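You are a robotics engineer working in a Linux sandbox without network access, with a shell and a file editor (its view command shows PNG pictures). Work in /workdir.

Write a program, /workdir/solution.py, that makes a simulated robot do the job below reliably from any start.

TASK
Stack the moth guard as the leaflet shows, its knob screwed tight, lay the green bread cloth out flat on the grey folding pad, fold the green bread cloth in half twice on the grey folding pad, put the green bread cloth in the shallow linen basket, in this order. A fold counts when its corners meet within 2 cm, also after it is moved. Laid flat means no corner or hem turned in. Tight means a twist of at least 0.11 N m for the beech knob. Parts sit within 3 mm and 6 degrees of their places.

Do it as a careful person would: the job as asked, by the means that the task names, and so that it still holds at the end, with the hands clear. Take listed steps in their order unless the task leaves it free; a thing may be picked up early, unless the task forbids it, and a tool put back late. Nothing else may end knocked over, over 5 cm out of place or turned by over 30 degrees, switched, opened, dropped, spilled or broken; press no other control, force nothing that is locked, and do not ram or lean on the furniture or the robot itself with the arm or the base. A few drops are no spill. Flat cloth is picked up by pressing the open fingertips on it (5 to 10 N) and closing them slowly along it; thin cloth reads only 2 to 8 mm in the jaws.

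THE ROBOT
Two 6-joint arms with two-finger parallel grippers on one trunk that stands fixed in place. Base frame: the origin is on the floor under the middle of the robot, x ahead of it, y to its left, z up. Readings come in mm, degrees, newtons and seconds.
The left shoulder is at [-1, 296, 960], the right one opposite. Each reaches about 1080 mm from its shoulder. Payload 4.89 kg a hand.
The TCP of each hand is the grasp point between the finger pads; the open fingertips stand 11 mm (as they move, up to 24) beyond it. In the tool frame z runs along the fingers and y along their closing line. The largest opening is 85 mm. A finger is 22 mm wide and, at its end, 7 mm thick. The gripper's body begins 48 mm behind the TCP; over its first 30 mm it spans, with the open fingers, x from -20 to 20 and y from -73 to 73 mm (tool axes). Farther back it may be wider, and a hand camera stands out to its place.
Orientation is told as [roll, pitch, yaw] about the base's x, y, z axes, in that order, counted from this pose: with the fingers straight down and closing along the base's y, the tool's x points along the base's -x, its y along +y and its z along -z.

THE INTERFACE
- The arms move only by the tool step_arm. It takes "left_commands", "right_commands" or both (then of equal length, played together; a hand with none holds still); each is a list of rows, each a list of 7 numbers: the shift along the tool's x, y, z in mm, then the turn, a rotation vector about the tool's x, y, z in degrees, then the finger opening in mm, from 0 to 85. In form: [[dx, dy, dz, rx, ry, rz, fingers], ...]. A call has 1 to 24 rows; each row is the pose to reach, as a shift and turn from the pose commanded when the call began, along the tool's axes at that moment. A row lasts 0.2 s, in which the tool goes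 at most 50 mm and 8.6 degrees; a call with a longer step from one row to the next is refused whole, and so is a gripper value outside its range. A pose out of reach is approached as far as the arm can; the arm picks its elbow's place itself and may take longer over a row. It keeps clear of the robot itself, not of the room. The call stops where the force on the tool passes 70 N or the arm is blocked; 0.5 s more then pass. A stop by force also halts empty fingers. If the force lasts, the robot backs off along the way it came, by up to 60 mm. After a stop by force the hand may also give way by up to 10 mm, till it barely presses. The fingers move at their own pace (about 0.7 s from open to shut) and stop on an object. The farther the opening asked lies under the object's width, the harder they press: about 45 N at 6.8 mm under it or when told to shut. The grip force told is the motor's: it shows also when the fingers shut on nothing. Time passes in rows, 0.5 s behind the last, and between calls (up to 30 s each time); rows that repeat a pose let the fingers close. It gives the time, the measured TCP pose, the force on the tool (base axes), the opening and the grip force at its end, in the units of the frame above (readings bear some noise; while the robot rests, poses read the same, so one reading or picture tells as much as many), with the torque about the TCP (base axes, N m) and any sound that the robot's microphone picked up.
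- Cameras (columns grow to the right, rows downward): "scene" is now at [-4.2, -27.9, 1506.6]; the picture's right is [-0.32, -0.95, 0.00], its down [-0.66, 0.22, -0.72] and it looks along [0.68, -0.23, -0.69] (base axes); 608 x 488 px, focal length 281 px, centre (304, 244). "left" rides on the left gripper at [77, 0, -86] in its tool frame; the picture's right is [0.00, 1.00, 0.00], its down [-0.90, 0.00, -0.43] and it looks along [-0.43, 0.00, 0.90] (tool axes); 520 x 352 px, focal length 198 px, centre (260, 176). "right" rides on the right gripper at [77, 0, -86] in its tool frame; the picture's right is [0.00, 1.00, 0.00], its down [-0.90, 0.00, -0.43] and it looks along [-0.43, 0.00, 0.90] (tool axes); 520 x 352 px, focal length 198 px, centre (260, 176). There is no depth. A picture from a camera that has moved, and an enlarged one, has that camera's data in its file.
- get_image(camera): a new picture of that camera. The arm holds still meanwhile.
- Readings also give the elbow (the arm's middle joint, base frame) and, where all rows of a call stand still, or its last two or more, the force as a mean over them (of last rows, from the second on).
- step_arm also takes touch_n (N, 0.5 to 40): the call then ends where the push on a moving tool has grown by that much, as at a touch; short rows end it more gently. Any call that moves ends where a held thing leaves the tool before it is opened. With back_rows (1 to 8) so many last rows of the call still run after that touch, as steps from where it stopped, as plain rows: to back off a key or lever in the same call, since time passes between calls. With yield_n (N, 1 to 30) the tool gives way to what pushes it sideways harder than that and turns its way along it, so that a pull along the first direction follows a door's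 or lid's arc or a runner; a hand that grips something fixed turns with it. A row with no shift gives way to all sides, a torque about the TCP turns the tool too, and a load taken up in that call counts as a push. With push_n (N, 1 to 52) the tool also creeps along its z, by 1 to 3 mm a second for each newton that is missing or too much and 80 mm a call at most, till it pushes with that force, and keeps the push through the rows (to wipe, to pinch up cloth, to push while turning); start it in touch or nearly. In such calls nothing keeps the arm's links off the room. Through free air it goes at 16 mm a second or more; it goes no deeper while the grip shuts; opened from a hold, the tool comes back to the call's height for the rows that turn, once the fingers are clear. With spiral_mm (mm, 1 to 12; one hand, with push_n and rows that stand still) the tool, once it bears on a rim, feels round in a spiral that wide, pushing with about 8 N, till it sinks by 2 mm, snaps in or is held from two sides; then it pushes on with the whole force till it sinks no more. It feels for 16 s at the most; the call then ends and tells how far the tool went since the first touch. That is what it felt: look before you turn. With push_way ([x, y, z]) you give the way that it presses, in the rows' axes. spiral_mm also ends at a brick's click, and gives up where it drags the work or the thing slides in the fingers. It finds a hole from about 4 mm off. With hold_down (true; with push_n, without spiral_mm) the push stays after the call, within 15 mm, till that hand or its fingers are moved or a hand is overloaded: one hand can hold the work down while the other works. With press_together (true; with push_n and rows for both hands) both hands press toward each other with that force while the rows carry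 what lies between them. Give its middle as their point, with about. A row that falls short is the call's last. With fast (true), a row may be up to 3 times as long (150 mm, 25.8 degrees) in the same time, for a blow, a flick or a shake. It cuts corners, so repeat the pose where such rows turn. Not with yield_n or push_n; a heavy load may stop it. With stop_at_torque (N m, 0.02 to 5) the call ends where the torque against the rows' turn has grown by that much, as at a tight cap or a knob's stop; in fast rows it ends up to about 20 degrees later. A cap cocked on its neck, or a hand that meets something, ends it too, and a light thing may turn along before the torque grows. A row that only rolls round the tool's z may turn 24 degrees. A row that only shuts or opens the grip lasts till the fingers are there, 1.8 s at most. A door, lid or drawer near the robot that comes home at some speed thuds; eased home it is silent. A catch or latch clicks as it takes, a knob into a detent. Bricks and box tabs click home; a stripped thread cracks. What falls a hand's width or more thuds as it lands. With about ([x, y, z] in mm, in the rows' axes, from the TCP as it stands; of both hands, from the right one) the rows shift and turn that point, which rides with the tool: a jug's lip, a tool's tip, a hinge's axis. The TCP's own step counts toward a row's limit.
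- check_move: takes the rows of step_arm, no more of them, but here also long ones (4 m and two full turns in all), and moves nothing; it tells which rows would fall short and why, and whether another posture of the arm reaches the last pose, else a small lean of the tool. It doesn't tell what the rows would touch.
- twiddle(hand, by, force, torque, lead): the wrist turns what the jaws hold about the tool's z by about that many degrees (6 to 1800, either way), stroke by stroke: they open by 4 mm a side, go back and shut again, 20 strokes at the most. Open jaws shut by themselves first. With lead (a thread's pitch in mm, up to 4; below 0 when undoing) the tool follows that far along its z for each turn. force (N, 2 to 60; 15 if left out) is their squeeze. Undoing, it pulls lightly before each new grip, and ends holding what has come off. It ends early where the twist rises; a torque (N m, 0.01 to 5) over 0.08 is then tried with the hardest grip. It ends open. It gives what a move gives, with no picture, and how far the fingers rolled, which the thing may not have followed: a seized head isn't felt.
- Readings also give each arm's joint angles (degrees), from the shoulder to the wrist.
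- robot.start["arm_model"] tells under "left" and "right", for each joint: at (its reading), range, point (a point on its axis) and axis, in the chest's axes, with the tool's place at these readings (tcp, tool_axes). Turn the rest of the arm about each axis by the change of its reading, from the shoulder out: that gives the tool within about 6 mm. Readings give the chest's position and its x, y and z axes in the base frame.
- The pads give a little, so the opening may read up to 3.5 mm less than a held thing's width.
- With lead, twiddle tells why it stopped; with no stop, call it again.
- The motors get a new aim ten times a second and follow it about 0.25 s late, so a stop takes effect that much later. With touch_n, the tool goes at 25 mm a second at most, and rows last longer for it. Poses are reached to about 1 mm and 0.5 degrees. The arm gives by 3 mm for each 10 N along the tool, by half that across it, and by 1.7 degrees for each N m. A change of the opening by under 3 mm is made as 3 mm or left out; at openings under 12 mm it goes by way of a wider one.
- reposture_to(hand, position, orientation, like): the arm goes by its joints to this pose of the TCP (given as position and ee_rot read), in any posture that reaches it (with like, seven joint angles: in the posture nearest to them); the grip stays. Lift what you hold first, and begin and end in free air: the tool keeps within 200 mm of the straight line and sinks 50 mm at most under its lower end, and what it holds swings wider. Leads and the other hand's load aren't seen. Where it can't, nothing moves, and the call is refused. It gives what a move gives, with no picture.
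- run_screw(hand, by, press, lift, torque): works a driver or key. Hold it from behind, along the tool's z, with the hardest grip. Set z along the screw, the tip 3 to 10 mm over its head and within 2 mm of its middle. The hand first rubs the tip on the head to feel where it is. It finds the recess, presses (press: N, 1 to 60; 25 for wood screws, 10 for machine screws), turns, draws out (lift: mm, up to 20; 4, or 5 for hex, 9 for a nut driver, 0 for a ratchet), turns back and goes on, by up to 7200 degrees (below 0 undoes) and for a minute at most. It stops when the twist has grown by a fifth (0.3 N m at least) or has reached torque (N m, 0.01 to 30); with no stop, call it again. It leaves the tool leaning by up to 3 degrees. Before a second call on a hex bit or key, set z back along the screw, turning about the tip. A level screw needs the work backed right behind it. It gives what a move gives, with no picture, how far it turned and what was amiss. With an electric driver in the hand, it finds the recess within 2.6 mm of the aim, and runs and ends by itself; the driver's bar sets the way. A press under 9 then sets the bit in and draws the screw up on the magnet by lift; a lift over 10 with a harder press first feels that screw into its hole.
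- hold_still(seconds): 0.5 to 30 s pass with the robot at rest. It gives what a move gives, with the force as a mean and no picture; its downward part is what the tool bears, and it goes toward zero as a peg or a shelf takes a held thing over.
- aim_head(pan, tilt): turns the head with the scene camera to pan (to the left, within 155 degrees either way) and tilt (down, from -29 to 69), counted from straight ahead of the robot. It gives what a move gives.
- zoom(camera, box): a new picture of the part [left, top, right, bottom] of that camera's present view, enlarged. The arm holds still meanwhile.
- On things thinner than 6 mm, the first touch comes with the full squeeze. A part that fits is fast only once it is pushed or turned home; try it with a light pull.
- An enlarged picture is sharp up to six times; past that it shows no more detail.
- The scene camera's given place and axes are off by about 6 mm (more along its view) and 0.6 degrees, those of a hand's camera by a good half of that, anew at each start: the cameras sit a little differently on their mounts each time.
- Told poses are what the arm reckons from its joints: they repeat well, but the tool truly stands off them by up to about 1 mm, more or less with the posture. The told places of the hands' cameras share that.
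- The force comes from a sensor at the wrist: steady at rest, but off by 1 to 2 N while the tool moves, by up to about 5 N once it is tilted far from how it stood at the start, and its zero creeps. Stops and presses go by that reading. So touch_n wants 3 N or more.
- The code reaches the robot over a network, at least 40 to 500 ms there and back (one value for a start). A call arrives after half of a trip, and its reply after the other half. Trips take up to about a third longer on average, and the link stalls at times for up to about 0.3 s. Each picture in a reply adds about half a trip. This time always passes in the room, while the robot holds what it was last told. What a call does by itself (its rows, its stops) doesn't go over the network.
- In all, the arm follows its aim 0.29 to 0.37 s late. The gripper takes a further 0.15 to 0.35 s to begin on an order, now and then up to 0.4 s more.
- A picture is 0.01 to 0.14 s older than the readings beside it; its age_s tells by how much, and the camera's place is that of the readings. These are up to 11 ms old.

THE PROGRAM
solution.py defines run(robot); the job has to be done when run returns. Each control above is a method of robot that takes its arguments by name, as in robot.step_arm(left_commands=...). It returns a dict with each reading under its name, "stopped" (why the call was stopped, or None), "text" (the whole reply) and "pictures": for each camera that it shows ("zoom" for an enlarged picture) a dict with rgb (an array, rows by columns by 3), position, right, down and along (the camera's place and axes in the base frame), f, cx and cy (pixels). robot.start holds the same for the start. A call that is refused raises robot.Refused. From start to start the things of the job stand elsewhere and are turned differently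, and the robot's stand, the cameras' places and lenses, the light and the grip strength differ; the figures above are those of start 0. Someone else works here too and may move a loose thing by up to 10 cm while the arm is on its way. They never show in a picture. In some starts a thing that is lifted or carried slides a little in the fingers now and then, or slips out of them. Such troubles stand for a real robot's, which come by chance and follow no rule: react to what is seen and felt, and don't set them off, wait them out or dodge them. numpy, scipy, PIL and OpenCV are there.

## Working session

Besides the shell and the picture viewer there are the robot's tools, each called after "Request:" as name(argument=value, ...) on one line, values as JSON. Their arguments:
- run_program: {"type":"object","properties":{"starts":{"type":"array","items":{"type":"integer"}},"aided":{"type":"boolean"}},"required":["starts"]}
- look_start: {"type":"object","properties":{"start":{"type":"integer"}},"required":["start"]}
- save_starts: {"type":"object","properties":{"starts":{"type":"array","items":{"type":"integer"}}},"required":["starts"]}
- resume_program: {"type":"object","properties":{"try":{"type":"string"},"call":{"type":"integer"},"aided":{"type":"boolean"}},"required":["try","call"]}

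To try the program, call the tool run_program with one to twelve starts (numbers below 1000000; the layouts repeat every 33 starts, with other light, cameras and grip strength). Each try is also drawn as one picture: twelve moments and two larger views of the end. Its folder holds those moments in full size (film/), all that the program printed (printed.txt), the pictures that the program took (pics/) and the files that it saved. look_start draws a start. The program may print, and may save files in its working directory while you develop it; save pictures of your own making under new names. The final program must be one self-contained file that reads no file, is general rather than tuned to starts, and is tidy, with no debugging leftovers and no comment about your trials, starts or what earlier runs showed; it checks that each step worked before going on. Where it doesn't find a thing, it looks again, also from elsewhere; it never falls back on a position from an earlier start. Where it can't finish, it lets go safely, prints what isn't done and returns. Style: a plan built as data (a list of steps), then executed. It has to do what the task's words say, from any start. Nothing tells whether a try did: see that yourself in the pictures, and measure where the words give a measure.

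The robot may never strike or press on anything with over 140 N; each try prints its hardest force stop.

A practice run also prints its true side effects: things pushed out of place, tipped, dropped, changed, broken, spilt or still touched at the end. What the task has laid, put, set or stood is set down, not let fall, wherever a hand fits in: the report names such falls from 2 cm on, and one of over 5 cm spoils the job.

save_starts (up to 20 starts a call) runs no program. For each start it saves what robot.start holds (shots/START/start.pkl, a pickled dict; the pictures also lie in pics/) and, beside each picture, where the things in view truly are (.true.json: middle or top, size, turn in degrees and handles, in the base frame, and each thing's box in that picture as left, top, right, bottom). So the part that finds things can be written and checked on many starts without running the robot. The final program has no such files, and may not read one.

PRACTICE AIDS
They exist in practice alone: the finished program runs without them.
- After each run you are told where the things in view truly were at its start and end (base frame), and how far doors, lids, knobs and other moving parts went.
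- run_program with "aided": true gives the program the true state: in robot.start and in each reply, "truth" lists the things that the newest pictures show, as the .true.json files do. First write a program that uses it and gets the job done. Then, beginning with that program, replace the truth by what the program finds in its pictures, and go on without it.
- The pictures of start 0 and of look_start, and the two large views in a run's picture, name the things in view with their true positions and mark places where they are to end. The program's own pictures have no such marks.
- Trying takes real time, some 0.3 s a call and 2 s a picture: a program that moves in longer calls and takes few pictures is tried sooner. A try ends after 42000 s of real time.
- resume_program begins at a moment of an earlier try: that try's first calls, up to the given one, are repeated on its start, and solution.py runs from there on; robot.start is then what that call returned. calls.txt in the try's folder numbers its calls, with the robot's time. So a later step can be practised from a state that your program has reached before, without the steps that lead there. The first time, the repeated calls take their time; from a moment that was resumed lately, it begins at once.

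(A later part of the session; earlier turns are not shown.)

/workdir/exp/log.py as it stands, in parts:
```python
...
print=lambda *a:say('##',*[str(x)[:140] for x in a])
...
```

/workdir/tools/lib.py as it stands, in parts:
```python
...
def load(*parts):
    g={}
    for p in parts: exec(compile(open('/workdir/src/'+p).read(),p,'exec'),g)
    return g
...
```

```bash
cd /workdir && cat src/g_fold.py src/h_plan.py src/dev.py exp/log.py exp/all.py exp/cloth.py
```

```text
class Folder(Spreader):
    """Folds the cloth and puts it away. Its near end is slid over the table's edge, so that the jaws get all layers."""

    TOLERANCE = {2: 20, 4: 30}
    SPINE = 26.0

    def __init__(self, room):
        super().__init__(room)
        self.sizes = {}

    def withdraw(self):
        """Opens both hands and draws their lower fingers out from under the hem."""
        ways, back = {}, -self.edge.x
        for hand, side in SIDES.items():
            p, axes = self.body.aim[hand]
            p = p + 13 * side * axes[:, 1]
            ways[hand] = [(p + shift, None, 30) for shift in (0, 0, 0, 40 * back + 6 * UP, 65 * back + 50 * UP)]
        self.body.travel(ways, pace=14)

    def double(self, quad, y, layers, lead):
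        """Hangs the cloth by its near end, draws its lower half onto the pad and lays the upper half back on that.
        The hands end ahead of the lower hem by a lead (x, y), since the held hem falls back when it is let go."""
        body, edge, length = self.body, self.edge, quad.sides[1::2].mean() - 3
        width = self.offer(*quad.corners[:2], y)
        half = width / 2 - self.INSET

        def move(frame, way, wider=0.0, **options):
            body.travel({h: [self.lip(h, frame.at(x, side * (half + wider), z), 0, frame.yaw) for x, z in way]
                         for h, side in SIDES.items()}, **options)
            self.check_hold(*HANDS)
        self.clamp({h: y + side * half for h, side in SIDES.items()})
        track = Frame(edge.at(0, y), edge.yaw)
        move(track, [(10, 50)])
        move(track, [(10, 50)], 9, touch_n=3, pace=0.6)
        half = max(half, self.span() / 2 - 1)
        move(track, [(46, length - 40), (36, length + 10), (-39, length + 10), (-39, length - 100)], pace=30)
        hem = 275 - 0.655 * length
        move(track, [(56, length - 105), (190, 0.62 * length), (275, 0.48 * length), (245, 0.38 * length),
                     (hem + 110, 0.3 * length), (hem + 72, 0.2 * length)], pace=22)
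        left, right = (track.at(hem + 10, side * width / 2, layers) for side in SIDES.values())
        for way in ([(11, 58)], [(3, 34), (0, 9 + 2 * layers), (-3, 9 + 2 * layers)]):
            left, right = self.sight_end(HANDS, left, right)
            end = Frame(at_height((left + right) / 2, self.room.z), bearing(left - right) - 90)
            move(Frame(end.at(*lead), end.yaw), way, pace=14)
        self.withdraw()
        self.room.park("left")

    def misfit(self, quad, layers):
        """About how far the corners of the folded cloth are apart, from how much larger it is than it should be."""
        width, depth = self.sizes[layers]
        if layers == 2 and quad.sides[0] < quad.sides[1]:
            width, depth = depth, width
        excess = np.abs(quad.sides - [width, depth, width, depth])
        halved = np.array([width, depth]) < 0.75 * self.side
        return max(norm(excess.reshape(2, 2).max(0) * (1 + halved)), quad.blunt.max(), quad.ragged)

    def inspect(self, layers, outline=None):
        quad = Quad(outline or self.overview(), self.edge.yaw)
        if self.misfit(quad, layers) > self.TOLERANCE[layers]:
            raise Undone("the corners of the cloth do not meet")
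        return quad

    def fold_once(self):
        outline = self.overview()
        if self.bluntness(outline) > self.BLUNT + 1.5:
            raise Undone("the cloth does not lie flat")
        quad = Quad(outline, self.edge.yaw)
        self.sizes[2] = quad.sides[2] + 2, quad.sides[1::2].mean() / 2 - 1
        self.double(quad, -15, 1, (self.OVERHANG + 6, -5))
        self.inspect(2)

    def fold_again(self):
        edge, quad = self.edge, self.inspect(2)
        if quad.sides[0] > quad.sides[1]:
            place = edge.at(quad.sides[0] / 2 + 18, 40)
            self.swivel(quad.middle, edge.yaw + 95 - quad.yaw, place, place)
            quad = self.inspect(2)
        self.sizes[4] = quad.sides[::2].mean() + 2, quad.sides[1::2].mean() / 2 - 2
        self.double(quad, 72, 2, (self.OVERHANG + 9, 5))
        self.inspect(4)

    def dangle(self, frame, x, z):
        """The least leaning row in which the right hand holds the folded cloth at a place."""
        rows = [self.lip("right", frame.at(x, 0, z), 0, frame.yaw, lean) for lean in range(15, 66, 5)]
        return max(rows, key=lambda row: min(8, self.body.reach["right"].margin(*row[:2])))

    def way_in(self, inner, near, length):
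        return [(inner + 30, length + 70), (inner + 30, length + 15), (inner - 55, length + 5), (-10, 0.72 * length),
                (near + 15, 50), (near, 13)]

    def stow(self):
        """Carries the folded cloth by its last crease and draws it over the basket's far rim onto its floor."""
        room, body, edge = self.room, self.body, self.edge
        room.find_basket()
        quad = self.inspect(4)
        if edge.local(quad.middle)[1] < -room.pad.half:
            raise Undone("the cloth has left the pad")
        if quad.hems[0] > quad.hems[2]:
            self.swivel(quad.middle, edge.yaw + 185 - quad.yaw, edge.at(160, 20), edge.at(130, 0))
            quad = self.inspect(4)
        self.offer(*quad.corners[:2], 0, self.SPINE)
        self.clamp({"right": 0}, self.SPINE)
        length = quad.sides[1] - self.SPINE + self.GAP
        way = [self.lip("right", edge.at(10, 0, 60), lean=38), self.dangle(edge, 65, length), self.dangle(edge, 85, length + 90)]
        body.travel({"right": way + [self.dangle(room.basket, -30, length + 90)]}, pace=24)
        room.see_basket(body.look("right"))
        floor, inner = Frame(at_height(room.basket.centre, room.z + 5), room.basket.yaw), room.basket.half - 8
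        near = self.SPINE - self.GAP - min(inner - 20, quad.sides[1] / 2 + 12)
        body.travel({"right": [self.dangle(floor, x, z) for x, z in self.way_in(inner, near, length)]}, pace=20)
        self.check_hold("right")
        p, axes = body.aim["right"]
        body.travel({"right": [(p - t * (70 * axes[:, 2] + 10 * floor.x), None, 18) for t in (0, 0, 0, 1)]}, pace=12)
        picture = room.view("right", floor.centre, 400, 190)
        room.see_basket(picture)
        quad = self.inspect(4, Outline(picture, floor.at(0, 0, 4)))
        if np.abs(room.basket.local(quad.corners)).max() > room.basket.half:
            raise Undone("the cloth lies over the basket's rim")
        room.park(*HANDS)


# ---------------------------------------------------------------- the plan

LEAFLET = [RING, CAPSULE, RING, CAPSULE, RING, CAPSULE, RING]
Step = namedtuple("Step", "goal action let_go tries")


def make_plan(room):
    guard, cloth = Guard(room, LEAFLET), Folder(room)
    rest = partial(room.park, *HANDS)
    return [
        Step("measure the hand cameras", room.calibrate, rest, 2),
        Step("find the pad and the basket", room.survey, rest, 3),
        *(Step(f"stack part {number}, a {kind.name}", partial(guard.thread, kind), guard.let_go, 6)
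          for number, kind in enumerate(LEAFLET, 1)),
        Step("screw the knob tight", guard.screw_knob, guard.let_go, 6),
        Step("find the table's edge", cloth.feel_edge, cloth.let_go, 3),
        Step("lay the cloth out flat", cloth.flatten, cloth.let_go, 12),
        Step("fold the cloth in half", cloth.fold_once, cloth.let_go, 10),
        Step("fold the cloth in half again", cloth.fold_again, cloth.let_go, 7),
        Step("put the cloth in the basket", cloth.stow, cloth.let_go, 5),
    ]


def execute(plan):
    """Does the steps in order, going back when an earlier result is lost; gives the steps that are not done."""
    misses, index = [0] * len(plan), 0
    while index < len(plan):
        step = plan[index]
        try:
            step.action()
            index += 1
        except Miss as miss:
            print(f"Could not {step.goal}: {miss}.")
            for _ in range(3):
                with suppress(Miss):
                    step.let_go()
                    break
            misses[index] += 1
            spent = misses[index] >= step.tries
            index -= isinstance(miss, Undone)
            if spent:
                break
    return plan[index:]


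def run(robot):
    left = execute(make_plan(Room(Body(robot))))
    print("Not done: " + "; ".join(step.goal for step in left) if left else "The job is done.")

# ---- dev helpers
import time as _time, json as _json
_T0=_time.time()
def _fmt(x):
    if isinstance(x,(np.ndarray,list,tuple)):
        try: return str(np.round(np.array(x,float),1).tolist()).replace(' ','').replace('.0,',',').replace('.0]',']')
        except Exception: return str(x)
    if isinstance(x,(float,np.floating)): return f"{x:.2f}"
    return str(x)
def say(*a):
    with open('log.txt','a') as f: f.write(f"[{_time.time()-_T0:4.0f}|{_N[0]}|{_N[1]:.0f}s] "+' '.join(_fmt(x) for x in a)+'\n')
_N=[0,0.0]
_call=Body.call
def _logged(self,name,**kw):
    r=_call(self,name,**kw)
    _N[0]+=1; _N[1]=self.state.get('time_s',0)
    rec={'n':_N[0],'name':name,'opt':{k:v for k,v in kw.items() if 'commands' not in k}}
    rec.update({k:v for k,v in r.items() if k not in('pictures','text')})
    with open('calls.jsonl','a') as f: f.write(_json.dumps(rec,default=lambda o:np.asarray(o).tolist())+'\n')
    for t in {t['name'] for t in r.get('truth') or []}: _SEEN[t]=[x for x in r['truth'] if x['name']==t]
    for k,p in r['pictures'].items():
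        nm=f"p{_N[0]:03d}_{kw.get('camera',k)[0]}{'z' if k=='zoom' else ''}"
        cv2.imwrite(nm+'.png',np.ascontiguousarray(p['rgb'][...,::-1]))
        meta={a:b for a,b in p.items() if a!='rgb'}; meta['truth']=r.get('truth'); meta['offset']=self.camera_offset.get(kw.get('camera')); meta['hand']=kw.get('camera'); meta['state']={a:b for a,b in self.state.items() if a.startswith(('left_','right_'))}
        _json.dump(meta,open(nm+'.json','w'),default=lambda o:np.asarray(o).tolist())
    if r['stopped'] and 'asked' not in r['stopped']: say('STOP',name,r['stopped'][:150])
    for k,v in r.items():
        if 'out of reach' in k or 'itself' in k: say('SHORT',k[:30],str(v)[:110])
    return r
Body.call=_logged
_SEEN={}
def truth(b,name):
    t=[t for t in b.state.get('truth',[]) if t['name']==name]
    if t: _SEEN[name]=t
    return t or _SEEN.get(name,[])
def brief(b,h,tag=''):
    s=b.state
    say(tag,h[0],'p',s[h+'_position'],'F',s[h+'_wrist_force'],'w',s[h+'_grip_width'],'gf',s[h+'_grip_force'],[l[:70] for l in s['text'].split('\n') if not l.startswith(('left_','right_','chest','head','time_s','left joints','right joints','taken','stopped in','stops so'))])
def cloth(b,tag=''):
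    for t in truth(b,'green bread cloth'):
        c=np.array(t['own_corners'])
        say(tag,'open',t['lies_open'],'top',t['top_z'],c,'sides',[int(norm(c[i]-c[(i+1)%4])) for i in range(4)])
        return c
def zoom_at(b,cam,ref,p,half):
    c=ref.pixel(p); h=ref.f*half/((np.array(p)-ref.position)@ref.axes[2]); asp=ref.size[0]/ref.size[1]
    box=[c[0]-h*asp,c[1]-h,c[0]+h*asp,c[1]+h]
    box=[float(np.clip(v,0,ref.size[i%2])) for i,v in enumerate(box)]
    return Picture(b.call('zoom',camera=cam,box=box)['pictures']['zoom'])
def true_pad(b):
    f=truth(b,'moth guard foot')[0]; z0=f['foot_top_z'][0]-8.5
    p=truth(b,'grey folding pad')
    if p: return np.array(p[0]['top']),p[0]['yaw']+90
    t=truth(b,'moth guard board')[0]; yaw=t['yaw']+90
    return at_height(np.array(t['centre'])+heading(yaw)*45-heading(yaw+90)*346,z0),yaw
_init=Body.__init__
def _init2(self,robot):
    for h in HANDS+("scene",):
        if h not in robot.start['pictures']: robot.start['pictures'][h]=robot.get_image(camera=h)['pictures'][h]
    _init(self,robot)
Body.__init__=_init2
# ---- dev logging round the real program
import os as _os, traceback as _tb
_START=int(_os.getcwd().split('start')[-1]) if 'start' in _os.getcwd() else -1
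print=lambda *a:say('##',*[str(x)[:140] for x in a])
_G={}
def _wrapm(cls,name,after):
    f=getattr(cls,name)
    def g(self,*a,**k):
        r=f(self,*a,**k)
        try: after(self,r,*a)
        except Miss: raise
        except Exception as e: say('logerr',name,repr(e)[:60]) if 'truth' in _G['room'].body.state else None
        return r
    setattr(cls,name,g)
def _near(b,name,p):
    t=truth(b,name)
    return min(t,key=lambda t:norm((np.array(t.get('centre',t.get('top')))-p)[:2])) if t else None
def _cl(self,r,kind,c):
    t=_near(self.body,kind.name,c); e=None if r[0] is None else (r[0]-t['centre'])[:2]
    if e is None or norm(e)>2.5 or t['tilt']>2 or r[1] is not None: say('look',kind.name[-4:],e,'tilt',t['tilt'],r[1])
def _rod(self,r,*a):
    t=truth(self.body,'moth guard foot')[0]; say('.rod',(self.rod-t['centre'])[:2],'tip',self.tip-t['foot_top_z'][1],'tilt',t['tilt'])
def _scan(self,r,*a): say('.scan',a,self.rod[:2],' '.join(f"{p.kind.name[-4]}{p.score:.2f}" for p in self.loose))
_wrapm(Guard,'close_look',_cl); _wrapm(Guard,'sight_rod',_rod); _wrapm(Guard,'scan',_scan)
_wrapm(Guard,'grasp',lambda s,r,k,*a:say('.grasp',r[2]-s.room.z,s.body.width('left')-2*k.radius*s.scale))
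_wrapm(Guard,'thread',lambda s,r,k:say('.top',len(s.stacked),s.top-s.base,s.scale))
def _knob(s,r):
    b=s.body; zoom_at(b,'scene',b.scene,at_height(s.rod,s.top-70),150); say('GUARD done')
    k,f=truth(b,'beech knob')[0],truth(b,'moth guard foot')[0]; say('knob',k['foot_top_z'][0]-f['foot_top_z'][1],np.array(k['centre'])-f['centre'])
_wrapm(Guard,'screw_knob',_knob)
def _room(s,r,b): _G['room']=s
_wrapm(Room,'__init__',_room)
def _sv(s,r): say('.offset',*s.body.camera_offset.values()); say('.grey folding pad',s.pad.centre); say('.PAD',s.pad.yaw); say('.basket',s.basket.centre)
_wrapm(Room,'survey',_sv); _wrapm(Room,'sweep',lambda s,r,*a:say('.SWEEP'))
_wrapm(Room,'see_basket',lambda s,r,*a:say('.see_basket',r,s.basket.centre,s.basket.yaw,s.basket.half,s.basket.score))
_wrapm(Cloth,'feel_edge',lambda s,r:(_G.update(C=s),say('.edge',s.room.pad.local(s.edge.centre),s.edge.yaw-s.room.pad.yaw,s.room.pad.half,list(s.lean.values()))))
def T3(C):
    c=np.array(truth(C.body,'green bread cloth')[0]['own_corners']); return np.c_[C.edge.local(c),c[:,2]-C.room.z]
def snap(s,tag,z=250):
    t=truth(s.body,'green bread cloth')
    if not t: return say(tag)
    t=t[0]; c=np.array(t['own_corners'])
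    say(tag,*[f"{h[0]}{np.argmin(np.linalg.norm(c-s.tip(h),axis=1))}/{np.linalg.norm(c-s.tip(h),axis=1).min():.0f}" for h in HANDS if s.body.opening[h]==0])
_wrapm(Spreader,'take_lowest',lambda s,r,*a:snap(s,f'took {s.span():.0f}',350))
_wrapm(Spreader,'stretch',lambda s,r,*a:snap(s,f'str {s.span():.0f}',250))
def _q(q): return (q.sides.round(),'sk%.0f bl%.0f rg%.0f'%(q.skew,q.blunt.max(),q.ragged))
def _fl(s,r,o):
    q=Quad(o,s.edge.yaw); t=truth(s.body,'green bread cloth')
    say('FLAT' if r<s.BLUNT else 'open',t[0]['lies_open'] if t else '',*((q.blunt.round(),*(_q(q)+(min(q.hems),) if r>99 else ()),'z',int(T3(s)[:,2].max()) if t else '') if o.area>90000 else ()))
_wrapm(Spreader,'bluntness',_fl); _wrapm(Spreader,'smooth',lambda s,r,*a:say('smooth'))
_sc=sheet_cover
def sheet_cover(*a):
    r=_sc(*a); say('cover %.1f'%r); return r
def _mf(s,r,q,n):
    say('FOLD',n,'est %.0f'%r,*_q(q))
    c=T3(s); d=np.linalg.norm(c[:,None]-c,axis=-1)[np.triu_indices(4,1)]
    say('   true',np.sort(d)[:2].round() if n==2 else round(d.max()),(c-c.mean(0)*(n==4))[:,:2].round())
_wrapm(Folder,'misfit',_mf)
_wrapm(Folder,'clamp',lambda s,r,a:say('.clamp',[s.body.width(h) for h in a]))
_nc=near_corner
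def near_corner(p,guess,yaw,side):
    r=_nc(p,guess,yaw,side); C=_G['C']
    if truth(C.body,'green bread cloth'):
        d=T3(C)[:,:2]-C.edge.local(r); say('.corner',side,(C.edge.local(r)-C.edge.local(guess)).round(),d[(np.linalg.norm(d,axis=1)<40)&(T3(C)[:,2]<30)].round())
    return r
_run=run
def run(robot):
    try: _run(robot)
    except Exception: say('CRASH',_tb.format_exc()[-700:])
_LIMIT=5400
_c2=Body.call
def _timed(self,name,**k):
    if _time.time()-_T0>_LIMIT: raise RuntimeError('time')
    return _c2(self,name,**k)
Body.call=_timed
def _run(robot):
    room=Room(Body(robot)); plan=make_plan(room)
    for part in ([s._replace(tries=3) for s in plan[:10]],plan[10:]):
        try: say('LEFT',[s.goal[:12] for s in execute(part)][:1])
        except RuntimeError: say('TIME'); return
        except Exception: say('CRASH',_tb.format_exc()[-500:].replace('\n',' ')[-330:]); plan[3].let_go()
# cloth only
_LIMIT=3300
_c2=Body.call
def _timed(self,name,**k):
    if _time.time()-_T0>_LIMIT: raise RuntimeError('time')
    return _c2(self,name,**k)
Body.call=_timed
def _run(robot):
    room=Room(Body(robot)); plan=make_plan(room); execute(plan[:2])
    c=room.pad.at(-70,275); room.posts['guard']=[(*c[:2],room.z+25,40),(*c[:2],room.z+175,35)]
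    try: say('LEFT',[s.goal[:12] for s in execute(plan[10:])][:1])
    except RuntimeError: say('TIME')
```

```bash
cd /workdir && cat src/c_see.py src/d_outline.py
```

```text
# ---------------------------------------------------------------- seeing

PAD_EDGE_BIAS = np.array([-0.3, 0.0, -1.4])


def log_colours(rgb, blur=0.7):
    """Brightness, green over red and green over blue, all as logarithms."""
    logs = np.log(cv2.GaussianBlur(rgb.astype(np.float32), (0, 0), blur) + 6)
    return logs.mean(-1), logs[..., 1] - logs[..., 0], logs[..., 1] - logs[..., 2]


def disc(radius):
    return cv2.getStructuringElement(cv2.MORPH_ELLIPSE, (2 * int(radius) + 1,) * 2)


def opened(mask, radius):
    return cv2.morphologyEx(mask.astype(np.uint8), cv2.MORPH_OPEN, disc(radius)) > 0


def closed(mask, radius):
    return cv2.morphologyEx(mask.astype(np.uint8), cv2.MORPH_CLOSE, disc(radius)) > 0


def largest(mask):
    labels, count = ndimage.label(mask)
    return labels == 1 + np.argmax(np.bincount(labels.ravel())[1:]) if count else mask


def sample(image, pixels):
    return ndimage.map_coordinates(image, [pixels[..., 1], pixels[..., 0]], order=1, mode="nearest")


def left_of(v):
    return np.stack([-v[..., 1], v[..., 0]], -1)


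def blurred(image, sigma):
    return cv2.GaussianBlur(np.asarray(image, np.float32), (0, 0), sigma)


def slopes(image, sigma):
    """The steps of an image along its columns and rows, scaled so that an edge gives its height."""
    down, across = np.gradient(blurred(image, sigma))
    return 2.5 * sigma * across, 2.5 * sigma * down


def tint(rgb, name):
    """How strongly each pixel has a colour."""
    light, over_red, over_blue = log_colours(rgb)
    return {"red": -over_red + 0.6 * np.minimum(over_blue, 0), "purple": -over_blue - 0.4 * np.maximum(over_red, 0),
            "yellow": over_blue - over_red / 2, "brown": over_blue / 2 - over_red, "dark": -light,
            "green": np.minimum(over_red + 0.45 * over_blue, 2 * over_blue + 0.45 * over_red + 0.1),
            "slate": -np.log(blurred(rgb.max(-1), 0.7) + 6)}[name]


class Plan:
    """One or several pictures redrawn on a level plane; columns run along x, rows along y."""

    def __init__(self, pictures, centre, half, cell=1.0):
        self.origin, self.z, self.cell = np.array(centre[:2], float) - half, centre[2], cell
        steps = np.arange(0, 2 * half + cell / 2, cell)
        self.xy = np.stack(np.meshgrid(steps, steps), -1) + self.origin
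        colours, weights = [], []
        for picture in pictures if isinstance(pictures, list) else [pictures]:
            pixels = picture.pixel(np.dstack([self.xy, np.full(self.xy.shape[:2], self.z)])).astype(np.float32)
            coarse = 0.4 * cell * picture.f / norm(picture.position - centre)
            rgb = cv2.GaussianBlur(picture.rgb, (0, 0), coarse) if coarse > 0.6 else picture.rgb
            depth = cv2.distanceTransform(np.pad(picture.free, 1).astype(np.uint8), cv2.DIST_L2, 3)[1:-1, 1:-1]
            colours.append(cv2.remap(rgb, pixels, None, cv2.INTER_CUBIC, borderMode=cv2.BORDER_REPLICATE))
            weights.append(cv2.remap(depth, pixels, None, cv2.INTER_NEAREST)[..., None].astype(float) ** 8 + 1e-3)
        self.rgb = np.rint(sum(c * w for c, w in zip(colours, weights)) / sum(weights)).astype(np.uint8)
        self.seen = sum(weights)[..., 0] > 0.1

    def point(self, row, column):
        return np.array([*(self.origin + self.cell * np.array([column, row])), self.z])


def table_height(pictures, centre, heights):
    """The height of the level plane on which the pictures agree best."""
    scores = []
    for z in heights:
        plans = [Plan(picture, at_height(centre, z), 480, 5.0) for picture in pictures]
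        edges = []
        for plan in plans:
            steps = np.dstack([s for channel in log_colours(plan.rgb) for s in slopes(channel, 1.5)])
            inside = ndimage.binary_erosion(plan.seen, iterations=4)[..., None]
            edges.append(inside * steps / (np.linalg.norm(steps, axis=-1, keepdims=True) + 0.15))
        scores.append(sum((a * b).sum() for k, a in enumerate(edges) for b in edges[:k]))
    return float(heights[np.argmax(scores)])


class Square(Frame):
    """A square on the table that has more of a colour than what is round it."""

    def __init__(self, picture, near, within, sides, colour):
        plan = Plan(picture, near, within + 0.72 * sides[1], 3.0)
        image, size = tint(plan.rgb, colour), len(plan.rgb)
        inside = ndimage.binary_erosion(plan.seen, iterations=3).astype(np.float32)
        allowed = np.linalg.norm(plan.xy - near[:2], axis=-1) < within
        self.score = -1.0
        for yaw in np.arange(-45, 45, 1.0):
            spin = cv2.getRotationMatrix2D(((size - 1) / 2,) * 2, yaw, 1)
            dx, dy = slopes(cv2.warpAffine(image, spin, (size, size), borderMode=cv2.BORDER_REPLICATE), 1.0)
            weight = cv2.warpAffine(inside, spin, (size, size)) / (np.hypot(dx, dy) + 0.15)
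            for half in range(int(sides[0] / 6), int(sides[1] / 6) + 1):
                ends, flanks = cv2.blur(dx * weight, (1, 2 * half + 1)), cv2.blur(dy * weight, (2 * half + 1, 1))
                score = (np.roll(ends, half, 1) - np.roll(ends, -half, 1)
                         + np.roll(flanks, half, 0) - np.roll(flanks, -half, 0)) * allowed / 4
                row, column = np.unravel_index(np.argmax(score), score.shape)
                if score[row, column] > self.score:
                    self.score, self.yaw, self.half = float(score[row, column]), yaw, 3.0 * half
                    self.centre = plan.point(*(cv2.invertAffineTransform(spin) @ [column, row, 1])[::-1])
        super().__init__(self.centre, self.yaw)


def round_things(picture, near, within, cell, radii, colour):
    """Circles on a level plane as (score, centre, radius), the plainest first; any edge counts without a colour."""
    plan = Plan(picture, near, within + radii[1] + 4 * cell, cell)
    inside = ndimage.binary_erosion(plan.seen, iterations=2)
    if colour:
        dx, dy = slopes(tint(plan.rgb, colour), 1.3)
        field, order = -(dx + 1j * dy) / (np.hypot(dx, dy) + 0.1), 1
    else:
        steps = [dx + 1j * dy for dx, dy in (slopes(channel, 1.1) for channel in log_colours(plan.rgb))]
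        field, order = sum(s * s for s in steps) / (sum(np.abs(s) ** 2 for s in steps) + 0.07 ** 2), 2
    field = field * inside
    sizes, scores = np.arange(radii[0], radii[1] + 0.01, 0.7 * cell), []
    for radius in sizes / cell:
        span = np.arange(-int(radius) - 2, int(radius) + 3)
        offset = span + 1j * span[:, None]
        rim = np.maximum(0, 1 - np.abs(np.abs(offset) - radius))
        kernel = rim / rim.sum() * np.exp(1j * order * np.angle(offset))
        scores.append(sum(cv2.filter2D(part(field).astype(np.float32), -1, part(kernel).astype(np.float32))
                          for part in (np.real, np.imag)))
    best, which = np.max(scores, 0), np.argmax(scores, 0)
    peaks = (best == ndimage.maximum_filter(best, int(2.4 * radii[0] / cell) | 1)) & (best > 0.2)
    found = []
    for row, column in np.argwhere(peaks & (np.linalg.norm(plan.xy - near[:2], axis=-1) < within)):
        fine = [(a - c) / (2 * (a - 2 * b + c) - 1e-9)
                for a, b, c in (best[row - 1:row + 2, column], best[row, column - 1:column + 2])]
        found.append((float(best[row, column]), plan.point(row + fine[0], column + fine[1]), sizes[which[row, column]]))
    return sorted(found, key=lambda circle: -circle[0])


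def camera_offset(views):
    """How far a hand's camera sits off its told place, in tool axes, from the edges of the dark finger pads."""
    edges = []
    for picture, (p, axes), width in views:
        light, tip = log_colours(picture.rgb)[0], finger_length(width)
        marks = []
        for side in (1, -1):
            y = side * width / 2
            marks += [((x, y, tip), (0, -side, 0)) for x in np.linspace(-10, 10, 12)]
            marks += [((-11, y, tip - back), (0, -side, 0)) for back in np.linspace(2, 22, 12)]
            marks += [((11, y + side * out, tip), (0, 0, 1.3)) for out in np.linspace(0.5, 5, 10)]
        points, outward = np.array(marks).transpose(1, 0, 2)
        edges.append((picture, light, axes, p + points @ axes.T, outward @ axes.T))
    best = np.zeros(3)
    for span, count in ((14.0, 29), (1.5, 16)):
        steps = np.linspace(-span, span, count)
        offsets = best + np.stack(np.meshgrid(steps, steps, steps), -1).reshape(-1, 3)
        score = 0
        for picture, light, axes, points, outward in edges:
            moved = points - (offsets @ axes.T)[:, None]
            outside, inside = (np.exp(sample(light, picture.pixel(moved + s * outward))) for s in (0.5, -0.5))
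            score = score + np.tanh((outside - inside) / 70).reshape(len(offsets), 2, -1).mean(2)
        best = offsets[np.argmax(score.min(1) + score.mean(1))]
    return best + PAD_EDGE_BIAS


def upright_rod(pictures, near, heights, radius):
    """Where a thin upright rod stands, from its two edges in pictures from different sides; and how plain it is."""
    steps = np.arange(-14, 14, 0.2)
    places = np.stack(np.meshgrid(steps, steps), -1) + near[:2]
    across, scores = np.arange(-26, 26, 0.1), []
    for picture in pictures:
        sight = near[:2] - picture.position[:2]
        side = np.r_[left_of(unit(sight)), 0]
        pixels = picture.pixel(at_height(near, 0) + across[:, None] * side + np.linspace(*heights, 40)[:, None, None] * UP)
        step = np.linalg.norm([slopes(sample(c, pixels), 2.5)[0] for c in log_colours(picture.rgb)], axis=0)
        edge = (step / (step + 0.2)).mean(0)
        reach = places - picture.position[:2]
        scale = norm(sight) / (reach @ unit(sight))
        edges = [np.interp((reach @ side[:2] + s * radius) * scale, across, edge) for s in (1, -1)]
        beyond = [np.interp((reach @ side[:2] + s * (radius + 1.3)) * scale, across, edge) for s in (1, -1)]
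        scores.append(0.6 * np.min(edges, 0) + 0.4 * np.mean(edges, 0) - 0.6 * np.max(beyond, 0))
    best = np.unravel_index(np.argmax(np.sum(scores, 0)), places.shape[:2])
    return at_height(places[best], near[2]), min(score[best] for score in scores)


# ---------------------------------------------------------------- seeing the cloth

class Corner:
    """A true corner of the cloth with the hems that leave it, anticlockwise (+1) and clockwise (-1)."""

    def __init__(self, tip, hems):
        self.tip, self.hems = tip, hems
        self.way = {s: unit(h[min(len(h) - 1, 22)] - tip) for s, h in hems.items()}
        self.inward = unit(self.way[1] + self.way[-1])
        self.length = {s: 2.0 * (len(h) - 1) for s, h in hems.items()}


class Outline:
    """The cloth from above: its rim every 2 mm, which parts of that are hem, and its true corners."""

    def __init__(self, picture, centre):
        plan = self.plan = Plan(picture, centre, 340)
        light, over_red, over_blue = log_colours(plan.rgb)
        green = over_red + 0.45 * over_blue
        middle = plan.seen & (np.abs(plan.xy - centre[:2]).max(-1) < 215)
        plain = np.percentile(green[middle], 20)
        tinted = green[middle & (green > plain + 0.14)]
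        full = np.median(tinted) if tinted.size > 500 else plain + 0.3
        self.green = (green - plain) / (full - plain)
        self.light = light
        dyed = opened((self.green > 0.45) & plan.seen, 1)
        dyed = ndimage.binary_propagation(opened(self.green > 0.7, 4) & plan.seen, mask=closed(dyed, 9)) & dyed
        self.mask = ndimage.binary_fill_holes(largest(closed(dyed, 13)))
        self.area = float(self.mask.sum())
        self.corners = []
        if self.area < 3000:
            return
        self.whole = not (ndimage.binary_dilation(self.mask, iterations=3) & ~plan.seen).any()
        self.middle = plan.xy[self.mask].mean(0)
        self.stripes = self.mask & opened(self.green < 0.4, 2)
        self.rim = self._trace()
        self.hem = self._hem_contrast()
        self.corners = self._find_corners()

    def _trace(self):
        found, _ = cv2.findContours(self.mask.astype(np.uint8), cv2.RETR_EXTERNAL, cv2.CHAIN_APPROX_NONE)
        rim = found[0][:, 0].astype(float)
        if cv2.contourArea(found[0], True) < 0:
            rim = rim[::-1]
        rim = ndimage.gaussian_filter1d(rim, 1.5, axis=0, mode="wrap")
        loop = np.vstack([rim, rim[:1]])
        run = np.r_[0, np.cumsum(np.linalg.norm(np.diff(loop, axis=0), axis=1))]
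        marks = np.linspace(0, run[-1], int(run[-1] / 2), endpoint=False)
        return np.stack([np.interp(marks, run, loop[:, k]) for k in (0, 1)], -1) + self.plan.origin

    def _hem_contrast(self):
        """How plainly the stitched line of a hem runs beside each point of the rim."""
        smooth = ndimage.gaussian_filter1d(self.rim, 2.0, axis=0, mode="wrap")
        ahead = np.roll(smooth, -2, 0) - np.roll(smooth, 2, 0)
        inward = left_of(ahead) / np.maximum(np.linalg.norm(ahead, axis=1, keepdims=True), 1e-6)
        depths = np.arange(2.0, 18.1, 0.5)
        strip = sample(self.light, smooth[:, None] + inward[:, None] * depths[:, None] - self.plan.origin)
        line = np.minimum(strip[:, :-14], strip[:, 14:]) - strip[:, 7:-7]
        line = ndimage.median_filter(ndimage.maximum_filter1d(line, 3, axis=1), (9, 1), mode="wrap")
        return line.max(1)

    def _find_corners(self):
        rim, count = self.rim, len(self.rim)
        ahead, behind = np.roll(rim, -12, 0) - np.roll(rim, -2, 0), np.roll(rim, 2, 0) - np.roll(rim, 12, 0)
        bend = np.degrees(np.arctan2((left_of(behind) * ahead).sum(1), (behind * ahead).sum(1)))
        jut = np.linalg.norm(rim - (np.roll(rim, 6, 0) + np.roll(rim, -6, 0)) / 2, axis=1) * np.sign(bend)
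        peaks = np.flatnonzero((jut == ndimage.maximum_filter1d(jut, 15, mode="wrap")) & (bend > 58) & (bend < 122))
        kinks = (np.abs(bend) > 33) & (np.abs(jut) == ndimage.maximum_filter1d(np.abs(jut), 9, mode="wrap"))
        hemmed = self.hem > 0.035
        lost = ~ndimage.minimum_filter1d(ndimage.maximum_filter1d(hemmed, 13, mode="wrap"), 13, mode="wrap")
        corners = []
        for peak in peaks:
            hems = {}
            for sense in (1, -1):
                order = (peak + sense * np.arange(min(count - 1, 190))) % count
                stops = np.flatnonzero((kinks | lost)[order[8:]])
                end = 8 + stops[0] if len(stops) else len(order) - 1
                near = np.flatnonzero(kinks[order[end:end + 8]])
                end += near[0] if len(near) else 0
                if end >= 16 and hemmed[order[7:16]].mean() > 0.6:
                    hems[sense] = rim[order[:end + 1]]
            if len(hems) == 2:
                corner = Corner(rim[peak], hems)
                spot = np.linalg.norm(self.plan.xy - corner.tip - 52 * corner.inward, axis=-1) < 36
                if self.stripes[spot].mean() > 0.06:
                    corners.append(corner)
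        return corners


class Quad:
    """Four straight sides fitted to an outline. Seen toward a bearing, its corners are listed anticlockwise
    from the near left one, and its sides from the near one."""

    def __init__(self, outline, toward):
        rim = outline.rim
        yaw = toward + wrap(cv2.minAreaRect(rim.astype(np.float32))[2] - toward, 90)
        normals = np.array([heading(yaw + turned)[:2] for turned in (180, 270, 0, 90)])
        offsets = (rim @ normals.T).max(0)
        for _ in range(6):
            apart = rim @ normals.T - offsets
            owner = np.argmax(apart, 1)
            for k in range(4):
                weights = (owner == k) / (1 + (apart[:, k] / 4) ** 2) + 1e-9
                across = np.linalg.eigh(np.cov(rim.T, aweights=weights, bias=True))[1][:, 0]
                normals[k] = across * np.sign(across @ normals[k])
                offsets[k] = np.average(rim, 0, weights) @ normals[k]
        self.corners = np.array([at_height(np.linalg.lstsq(normals[[k - 1, k]], offsets[[k - 1, k]], rcond=None)[0],
                                           outline.plan.z) for k in range(4)])
        self.sides = np.linalg.norm(np.roll(self.corners, -1, 0) - self.corners, axis=1)
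        self.middle = self.corners.mean(0)
        self.yaw = bearing(self.corners[0] - self.corners[1]) - 90
        self.skew = abs(norm(self.corners[0] - self.corners[2]) - norm(self.corners[1] - self.corners[3]))
        self.tips = np.array([at_height(self._tip(rim, corner[:2]), outline.plan.z) for corner in self.corners])
        self.blunt = np.array([np.linalg.norm(rim - tip[:2], axis=1).min() for tip in self.tips])
        self.ragged = np.abs((rim @ normals.T - offsets).max(1)).max()
        self.hems = [((outline.hem > 0.035) & (owner == k)).sum() / (1 + (owner == k).sum()) for k in range(4)]

    @staticmethod
    def _tip(rim, corner):
        """Where the stretches of the rim on both sides of a corner would meet."""
        nearest = np.argmin(np.linalg.norm(rim - corner, axis=1))
        runs = [rim[(nearest + sense * np.arange(9, 32)) % len(rim)] for sense in (1, -1)]
        normals = [np.linalg.eigh(np.cov(run.T))[1][:, 0] for run in runs]
        return corner + np.linalg.lstsq(normals, [n @ (run.mean(0) - corner) for n, run in zip(normals, runs)], 0.2)[0]


def cloth_edge(picture, start, end, outward, within):
    """How far outward of a line on the table the cloth's edge runs."""
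    offsets = np.arange(-within, within, 0.5)
    pixels = picture.pixel(np.linspace(start, end, 25)[:, None] + offsets[:, None] * outward)
    seen = sample(np.pad(picture.free, 1).astype(float), pixels + 1) > 0.99
    green = np.where(seen, sample(tint(picture.rgb, "green"), pixels), np.nan)[:, seen.any(0)]
    if green.shape[1] > 20:
        green = np.nanpercentile(green, 65, axis=0)
        dyed = ndimage.binary_opening(green > np.percentile(green, 93) - 0.17, iterations=3)
        if dyed.any() and not dyed[-8:].any():
            return offsets[seen.any(0)][dyed].max()
    raise Miss("the edge of the cloth is not where it should be")


def near_corner(picture, guess, yaw, side):
    """Where the cloth's near corner on a side lies, seen toward a bearing."""
    ahead, outward = heading(yaw), side * heading(yaw + 90)
    for first, last, within in ((20, 70, 45), (6, 30, 16)):
        guess = guess + outward * cloth_edge(picture, guess + first * ahead, guess + last * ahead, outward, within)
        guess = guess - ahead * cloth_edge(picture, guess - 5 * outward, guess - 0.8 * last * outward, -ahead, within)
    return guess


def hanging_cloth(pictures, grip, floor):
    """The points, 3 mm apart, within a few mm of which all the pictures show cloth hanging under a grip."""
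    steps = np.arange(-150, 151, 3.0)
    points = np.stack(np.meshgrid(grip[0] + steps, grip[1] + steps, np.arange(floor, grip[2] - 30, 3.0)), -1)
    filled = np.ones(points.shape[:3], bool)
    for picture in pictures:
        green, over_red = tint(picture.rgb, "green"), log_colours(picture.rgb)[1]
        dyed = (green > np.median(green[picture.free]) + 0.12) & (over_red > np.median(over_red[picture.free]) + 0.04)
        cloth = cv2.dilate(closed(opened(dyed, 1), 11).astype(np.uint8), disc(3)) > 0
        pixels = np.rint(picture.pixel(points[filled])).astype(int)
        column, row = np.clip(pixels, 0, picture.size - 1).T
        filled[filled] = cloth[row, column] & (pixels[:, 0] == column) & (pixels[:, 1] == row)
    return points[largest(filled)]


def lowest_tip(points, grip):
    """The lowest tip of hanging cloth, of those that are not far out from under the grip."""
    height = points[:, 2] + 0.5 * np.maximum(0, np.linalg.norm(points[:, :2] - grip[:2], axis=1) - 60)
    return points[np.linalg.norm(points - points[np.argmin(height)], axis=1) < 7].mean(0)


def sheet_cover(picture, left, right):
    """How much of a cloth's lower part is seen under each of two grips that hold it up."""
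    across, down = np.meshgrid(np.arange(-220, 221, 4.0), np.arange(0, 430, 4.0))
    points = (left + right) / 2 + across[..., None] * unit(right - left) - down[..., None] * UP
    green = sample(blurred(tint(picture.rgb, "green"), 1.5), picture.pixel(points))
    plain, full = np.median(green[down > 370]), np.percentile(green[(np.abs(across) < 90) & (np.abs(down - 70) < 35)], 60)
    cloth = closed(opened(green > plain + max(0.1, (full - plain) / 2), 1), 6)
    return min(cloth[(np.abs(across - 95 * side) < 28) & (np.abs(down - 215) < 35)].mean() for side in (1, -1))
```

```bash
cd /workdir && ls runs | tr '\n' ' ' | head -c 3000; echo; ls runs/017_start11 | head -50 | tr '\n' ' '; cat tools/lib.py tools/mont.py tools/sub.py; python3 tools/mont.py 2 600 runs/017_start11/p024_lz.png runs/017_start11/p028_lz.png; python3 - <<'E'
import json
for n in ('p024_lz','p028_lz'):
    m=json.load(open(f'runs/017_start11/{n}.json'))
    print([t for t in m['truth'] if 'knob' in t['name']])
E
```

```text
002_start1 004_start0 006_start11 007_start0 007_start10 007_start13 007_start3 008_start10 008_start13 008_start28 008_start3 009_start12 009_start27 009_start28 009_start3 010_start0 010_start12 010_start3 011_start12 012_start12 013_start12 014_start133 014_start35 016_start133 017_start0 017_start11 017_start12 017_start13 017_start27 017_start28 017_start3 017_start35 018_start0 018_start11 018_start12 018_start13 018_start27 018_start28 018_start3 018_start35 019_start0 019_start11 019_start12 019_start13 019_start27 019_start28 019_start3 019_start35 020_start12 021_start12 022_start12 023_start12 024_start12 025_start12 026_start12 027_start12 028_start12 029_start12 030_start12 031_start12 032_start330 032_start332 032_start334 032_start335 032_start343 032_start346 032_start354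 032_start358 033_start420 033_start421 033_start422 033_start423 033_start424 033_start425 033_start426 033_start427 033_start428 033_start429 033_start430 033_start431 
calls.jsonl calls.txt film film.png log.txt p003_l.json p003_l.png p004_r.json p004_r.png p006_l.json p006_l.png p007_r.json p007_r.png p009_l.json p009_l.png p010_r.json p010_r.png p012_l.json p012_l.png p013_r.json p013_r.png p014_s.json p014_s.png p016_r.json p016_r.png p018_r.json p018_r.png p024_lz.json p024_lz.png p028_lz.json p028_lz.png p030_lz.json p030_lz.png p033_rz.json p033_rz.png p040_l.json p040_l.png p042_l.json p042_l.png p044_l.json p044_l.png p046_sz.json p046_sz.png p053_r.json p053_r.png p055_r.json p055_r.png p057_r.json p057_r.png p059_sz.json import json,glob,os,sys,pickle
import numpy as np, cv2
def load(*parts):
    g={}
    for p in parts: exec(compile(open('/workdir/src/'+p).read(),p,'exec'),g)
    return g
def pic(g,f):
    m=json.load(open(f[:-4]+'.json')); m['rgb']=cv2.imread(f)[...,::-1]
    p=g['Picture'](m); p.meta=m
    if m.get('offset') is not None:
        st=m['state']; h=m['hand']; ax=g['Rotation'].from_euler('xyz',st[h+'_ee_rot'],degrees=True).as_matrix()@g['FINGERS_DOWN']
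        p.position=p.position+ax@m['offset']; p.hide_hand(np.array(st[h+'_position']),ax,st[h+'_grip_width'])
    return p
def tile(ims,cols,out='/workdir/view/a.png',scale=1):
    ims=[i if i.ndim==3 else np.dstack([i]*3) for i in ims]
    h=max(i.shape[0] for i in ims); w=max(i.shape[1] for i in ims)
    ims=[np.pad(i,((0,h-i.shape[0]),(0,w-i.shape[1]),(0,0))) for i in ims]
    while len(ims)%cols: ims.append(ims[0]*0)
    im=np.vstack([np.hstack(ims[i:i+cols]) for i in range(0,len(ims),cols)]).astype(np.uint8)
    if scale!=1: im=cv2.resize(im,None,fx=scale,fy=scale,interpolation=cv2.INTER_AREA)
    cv2.imwrite(out,im[...,::-1])
def label(im,t,y=14):
    cv2.putText(im,t,(3,y),0,0.45,(0,0,0),3); cv2.putText(im,t,(3,y),0,0.45,(255,255,0),1); return im
def things(s):
    T={}
    for c in ['scene','left','right']:
        for x in json.load(open(f'/workdir/shots/{s%33}/pics/000_{c}.true.json'))['things']:
            T[(x['name'],tuple(x.get('centre',x.get('top'))))]=x
    o={}
    for k,x in T.items(): o.setdefault(k[0],[]).append(x)
    return o
import sys,glob,cv2,numpy as np,os
# mont.py cols width files...
cols=int(sys.argv[1]); w=int(sys.argv[2]); fs=sys.argv[3:]
ims=[]
h=int(w*0.8)
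for f in fs:
    im=cv2.imread(f); s=min(w/im.shape[1],h/im.shape[0]); im=cv2.resize(im,None,fx=s,fy=s,interpolation=cv2.INTER_AREA)
    o=np.zeros((h,w,3),np.uint8); o[:im.shape[0],:im.shape[1]]=im[:h,:w]
    t=os.path.basename(f)[:-4]
    cv2.putText(o,t,(3,14),0,0.45,(0,0,0),3); cv2.putText(o,t,(3,14),0,0.45,(0,255,255),1)
    ims.append(o)
while len(ims)%cols: ims.append(ims[0]*0)
cv2.imwrite('/workdir/view/a.png',np.vstack([np.hstack(ims[i:i+cols]) for i in range(0,len(ims),cols)]))
def sub(f,a,b):
    f='/workdir/'+f; s=open(f).read(); assert s.count(a)==1,(f,a,s.count(a)); open(f,'w').write(s.replace(a,b))
def cut(f,a,b,new):
    f='/workdir/'+f; s=open(f).read(); i=s.index(a); j=s.index(b,i+1) if b else len(s); open(f,'w').write(s[:i]+new+s[j:])
[{'name': 'beech knob', 'centre': [968.0, -34.0, 756.0], 'size': [31.0, 31.0, 26.0], 'yaw': -100.0, 'tilt': 72, 'foot_top_z': [734.0, 777.0]}]
[{'name': 'beech knob', 'centre': [968.0, -34.0, 756.0], 'size': [31.0, 31.0, 26.0], 'yaw': -100.0, 'tilt': 72, 'foot_top_z': [734.0, 777.0]}]
```

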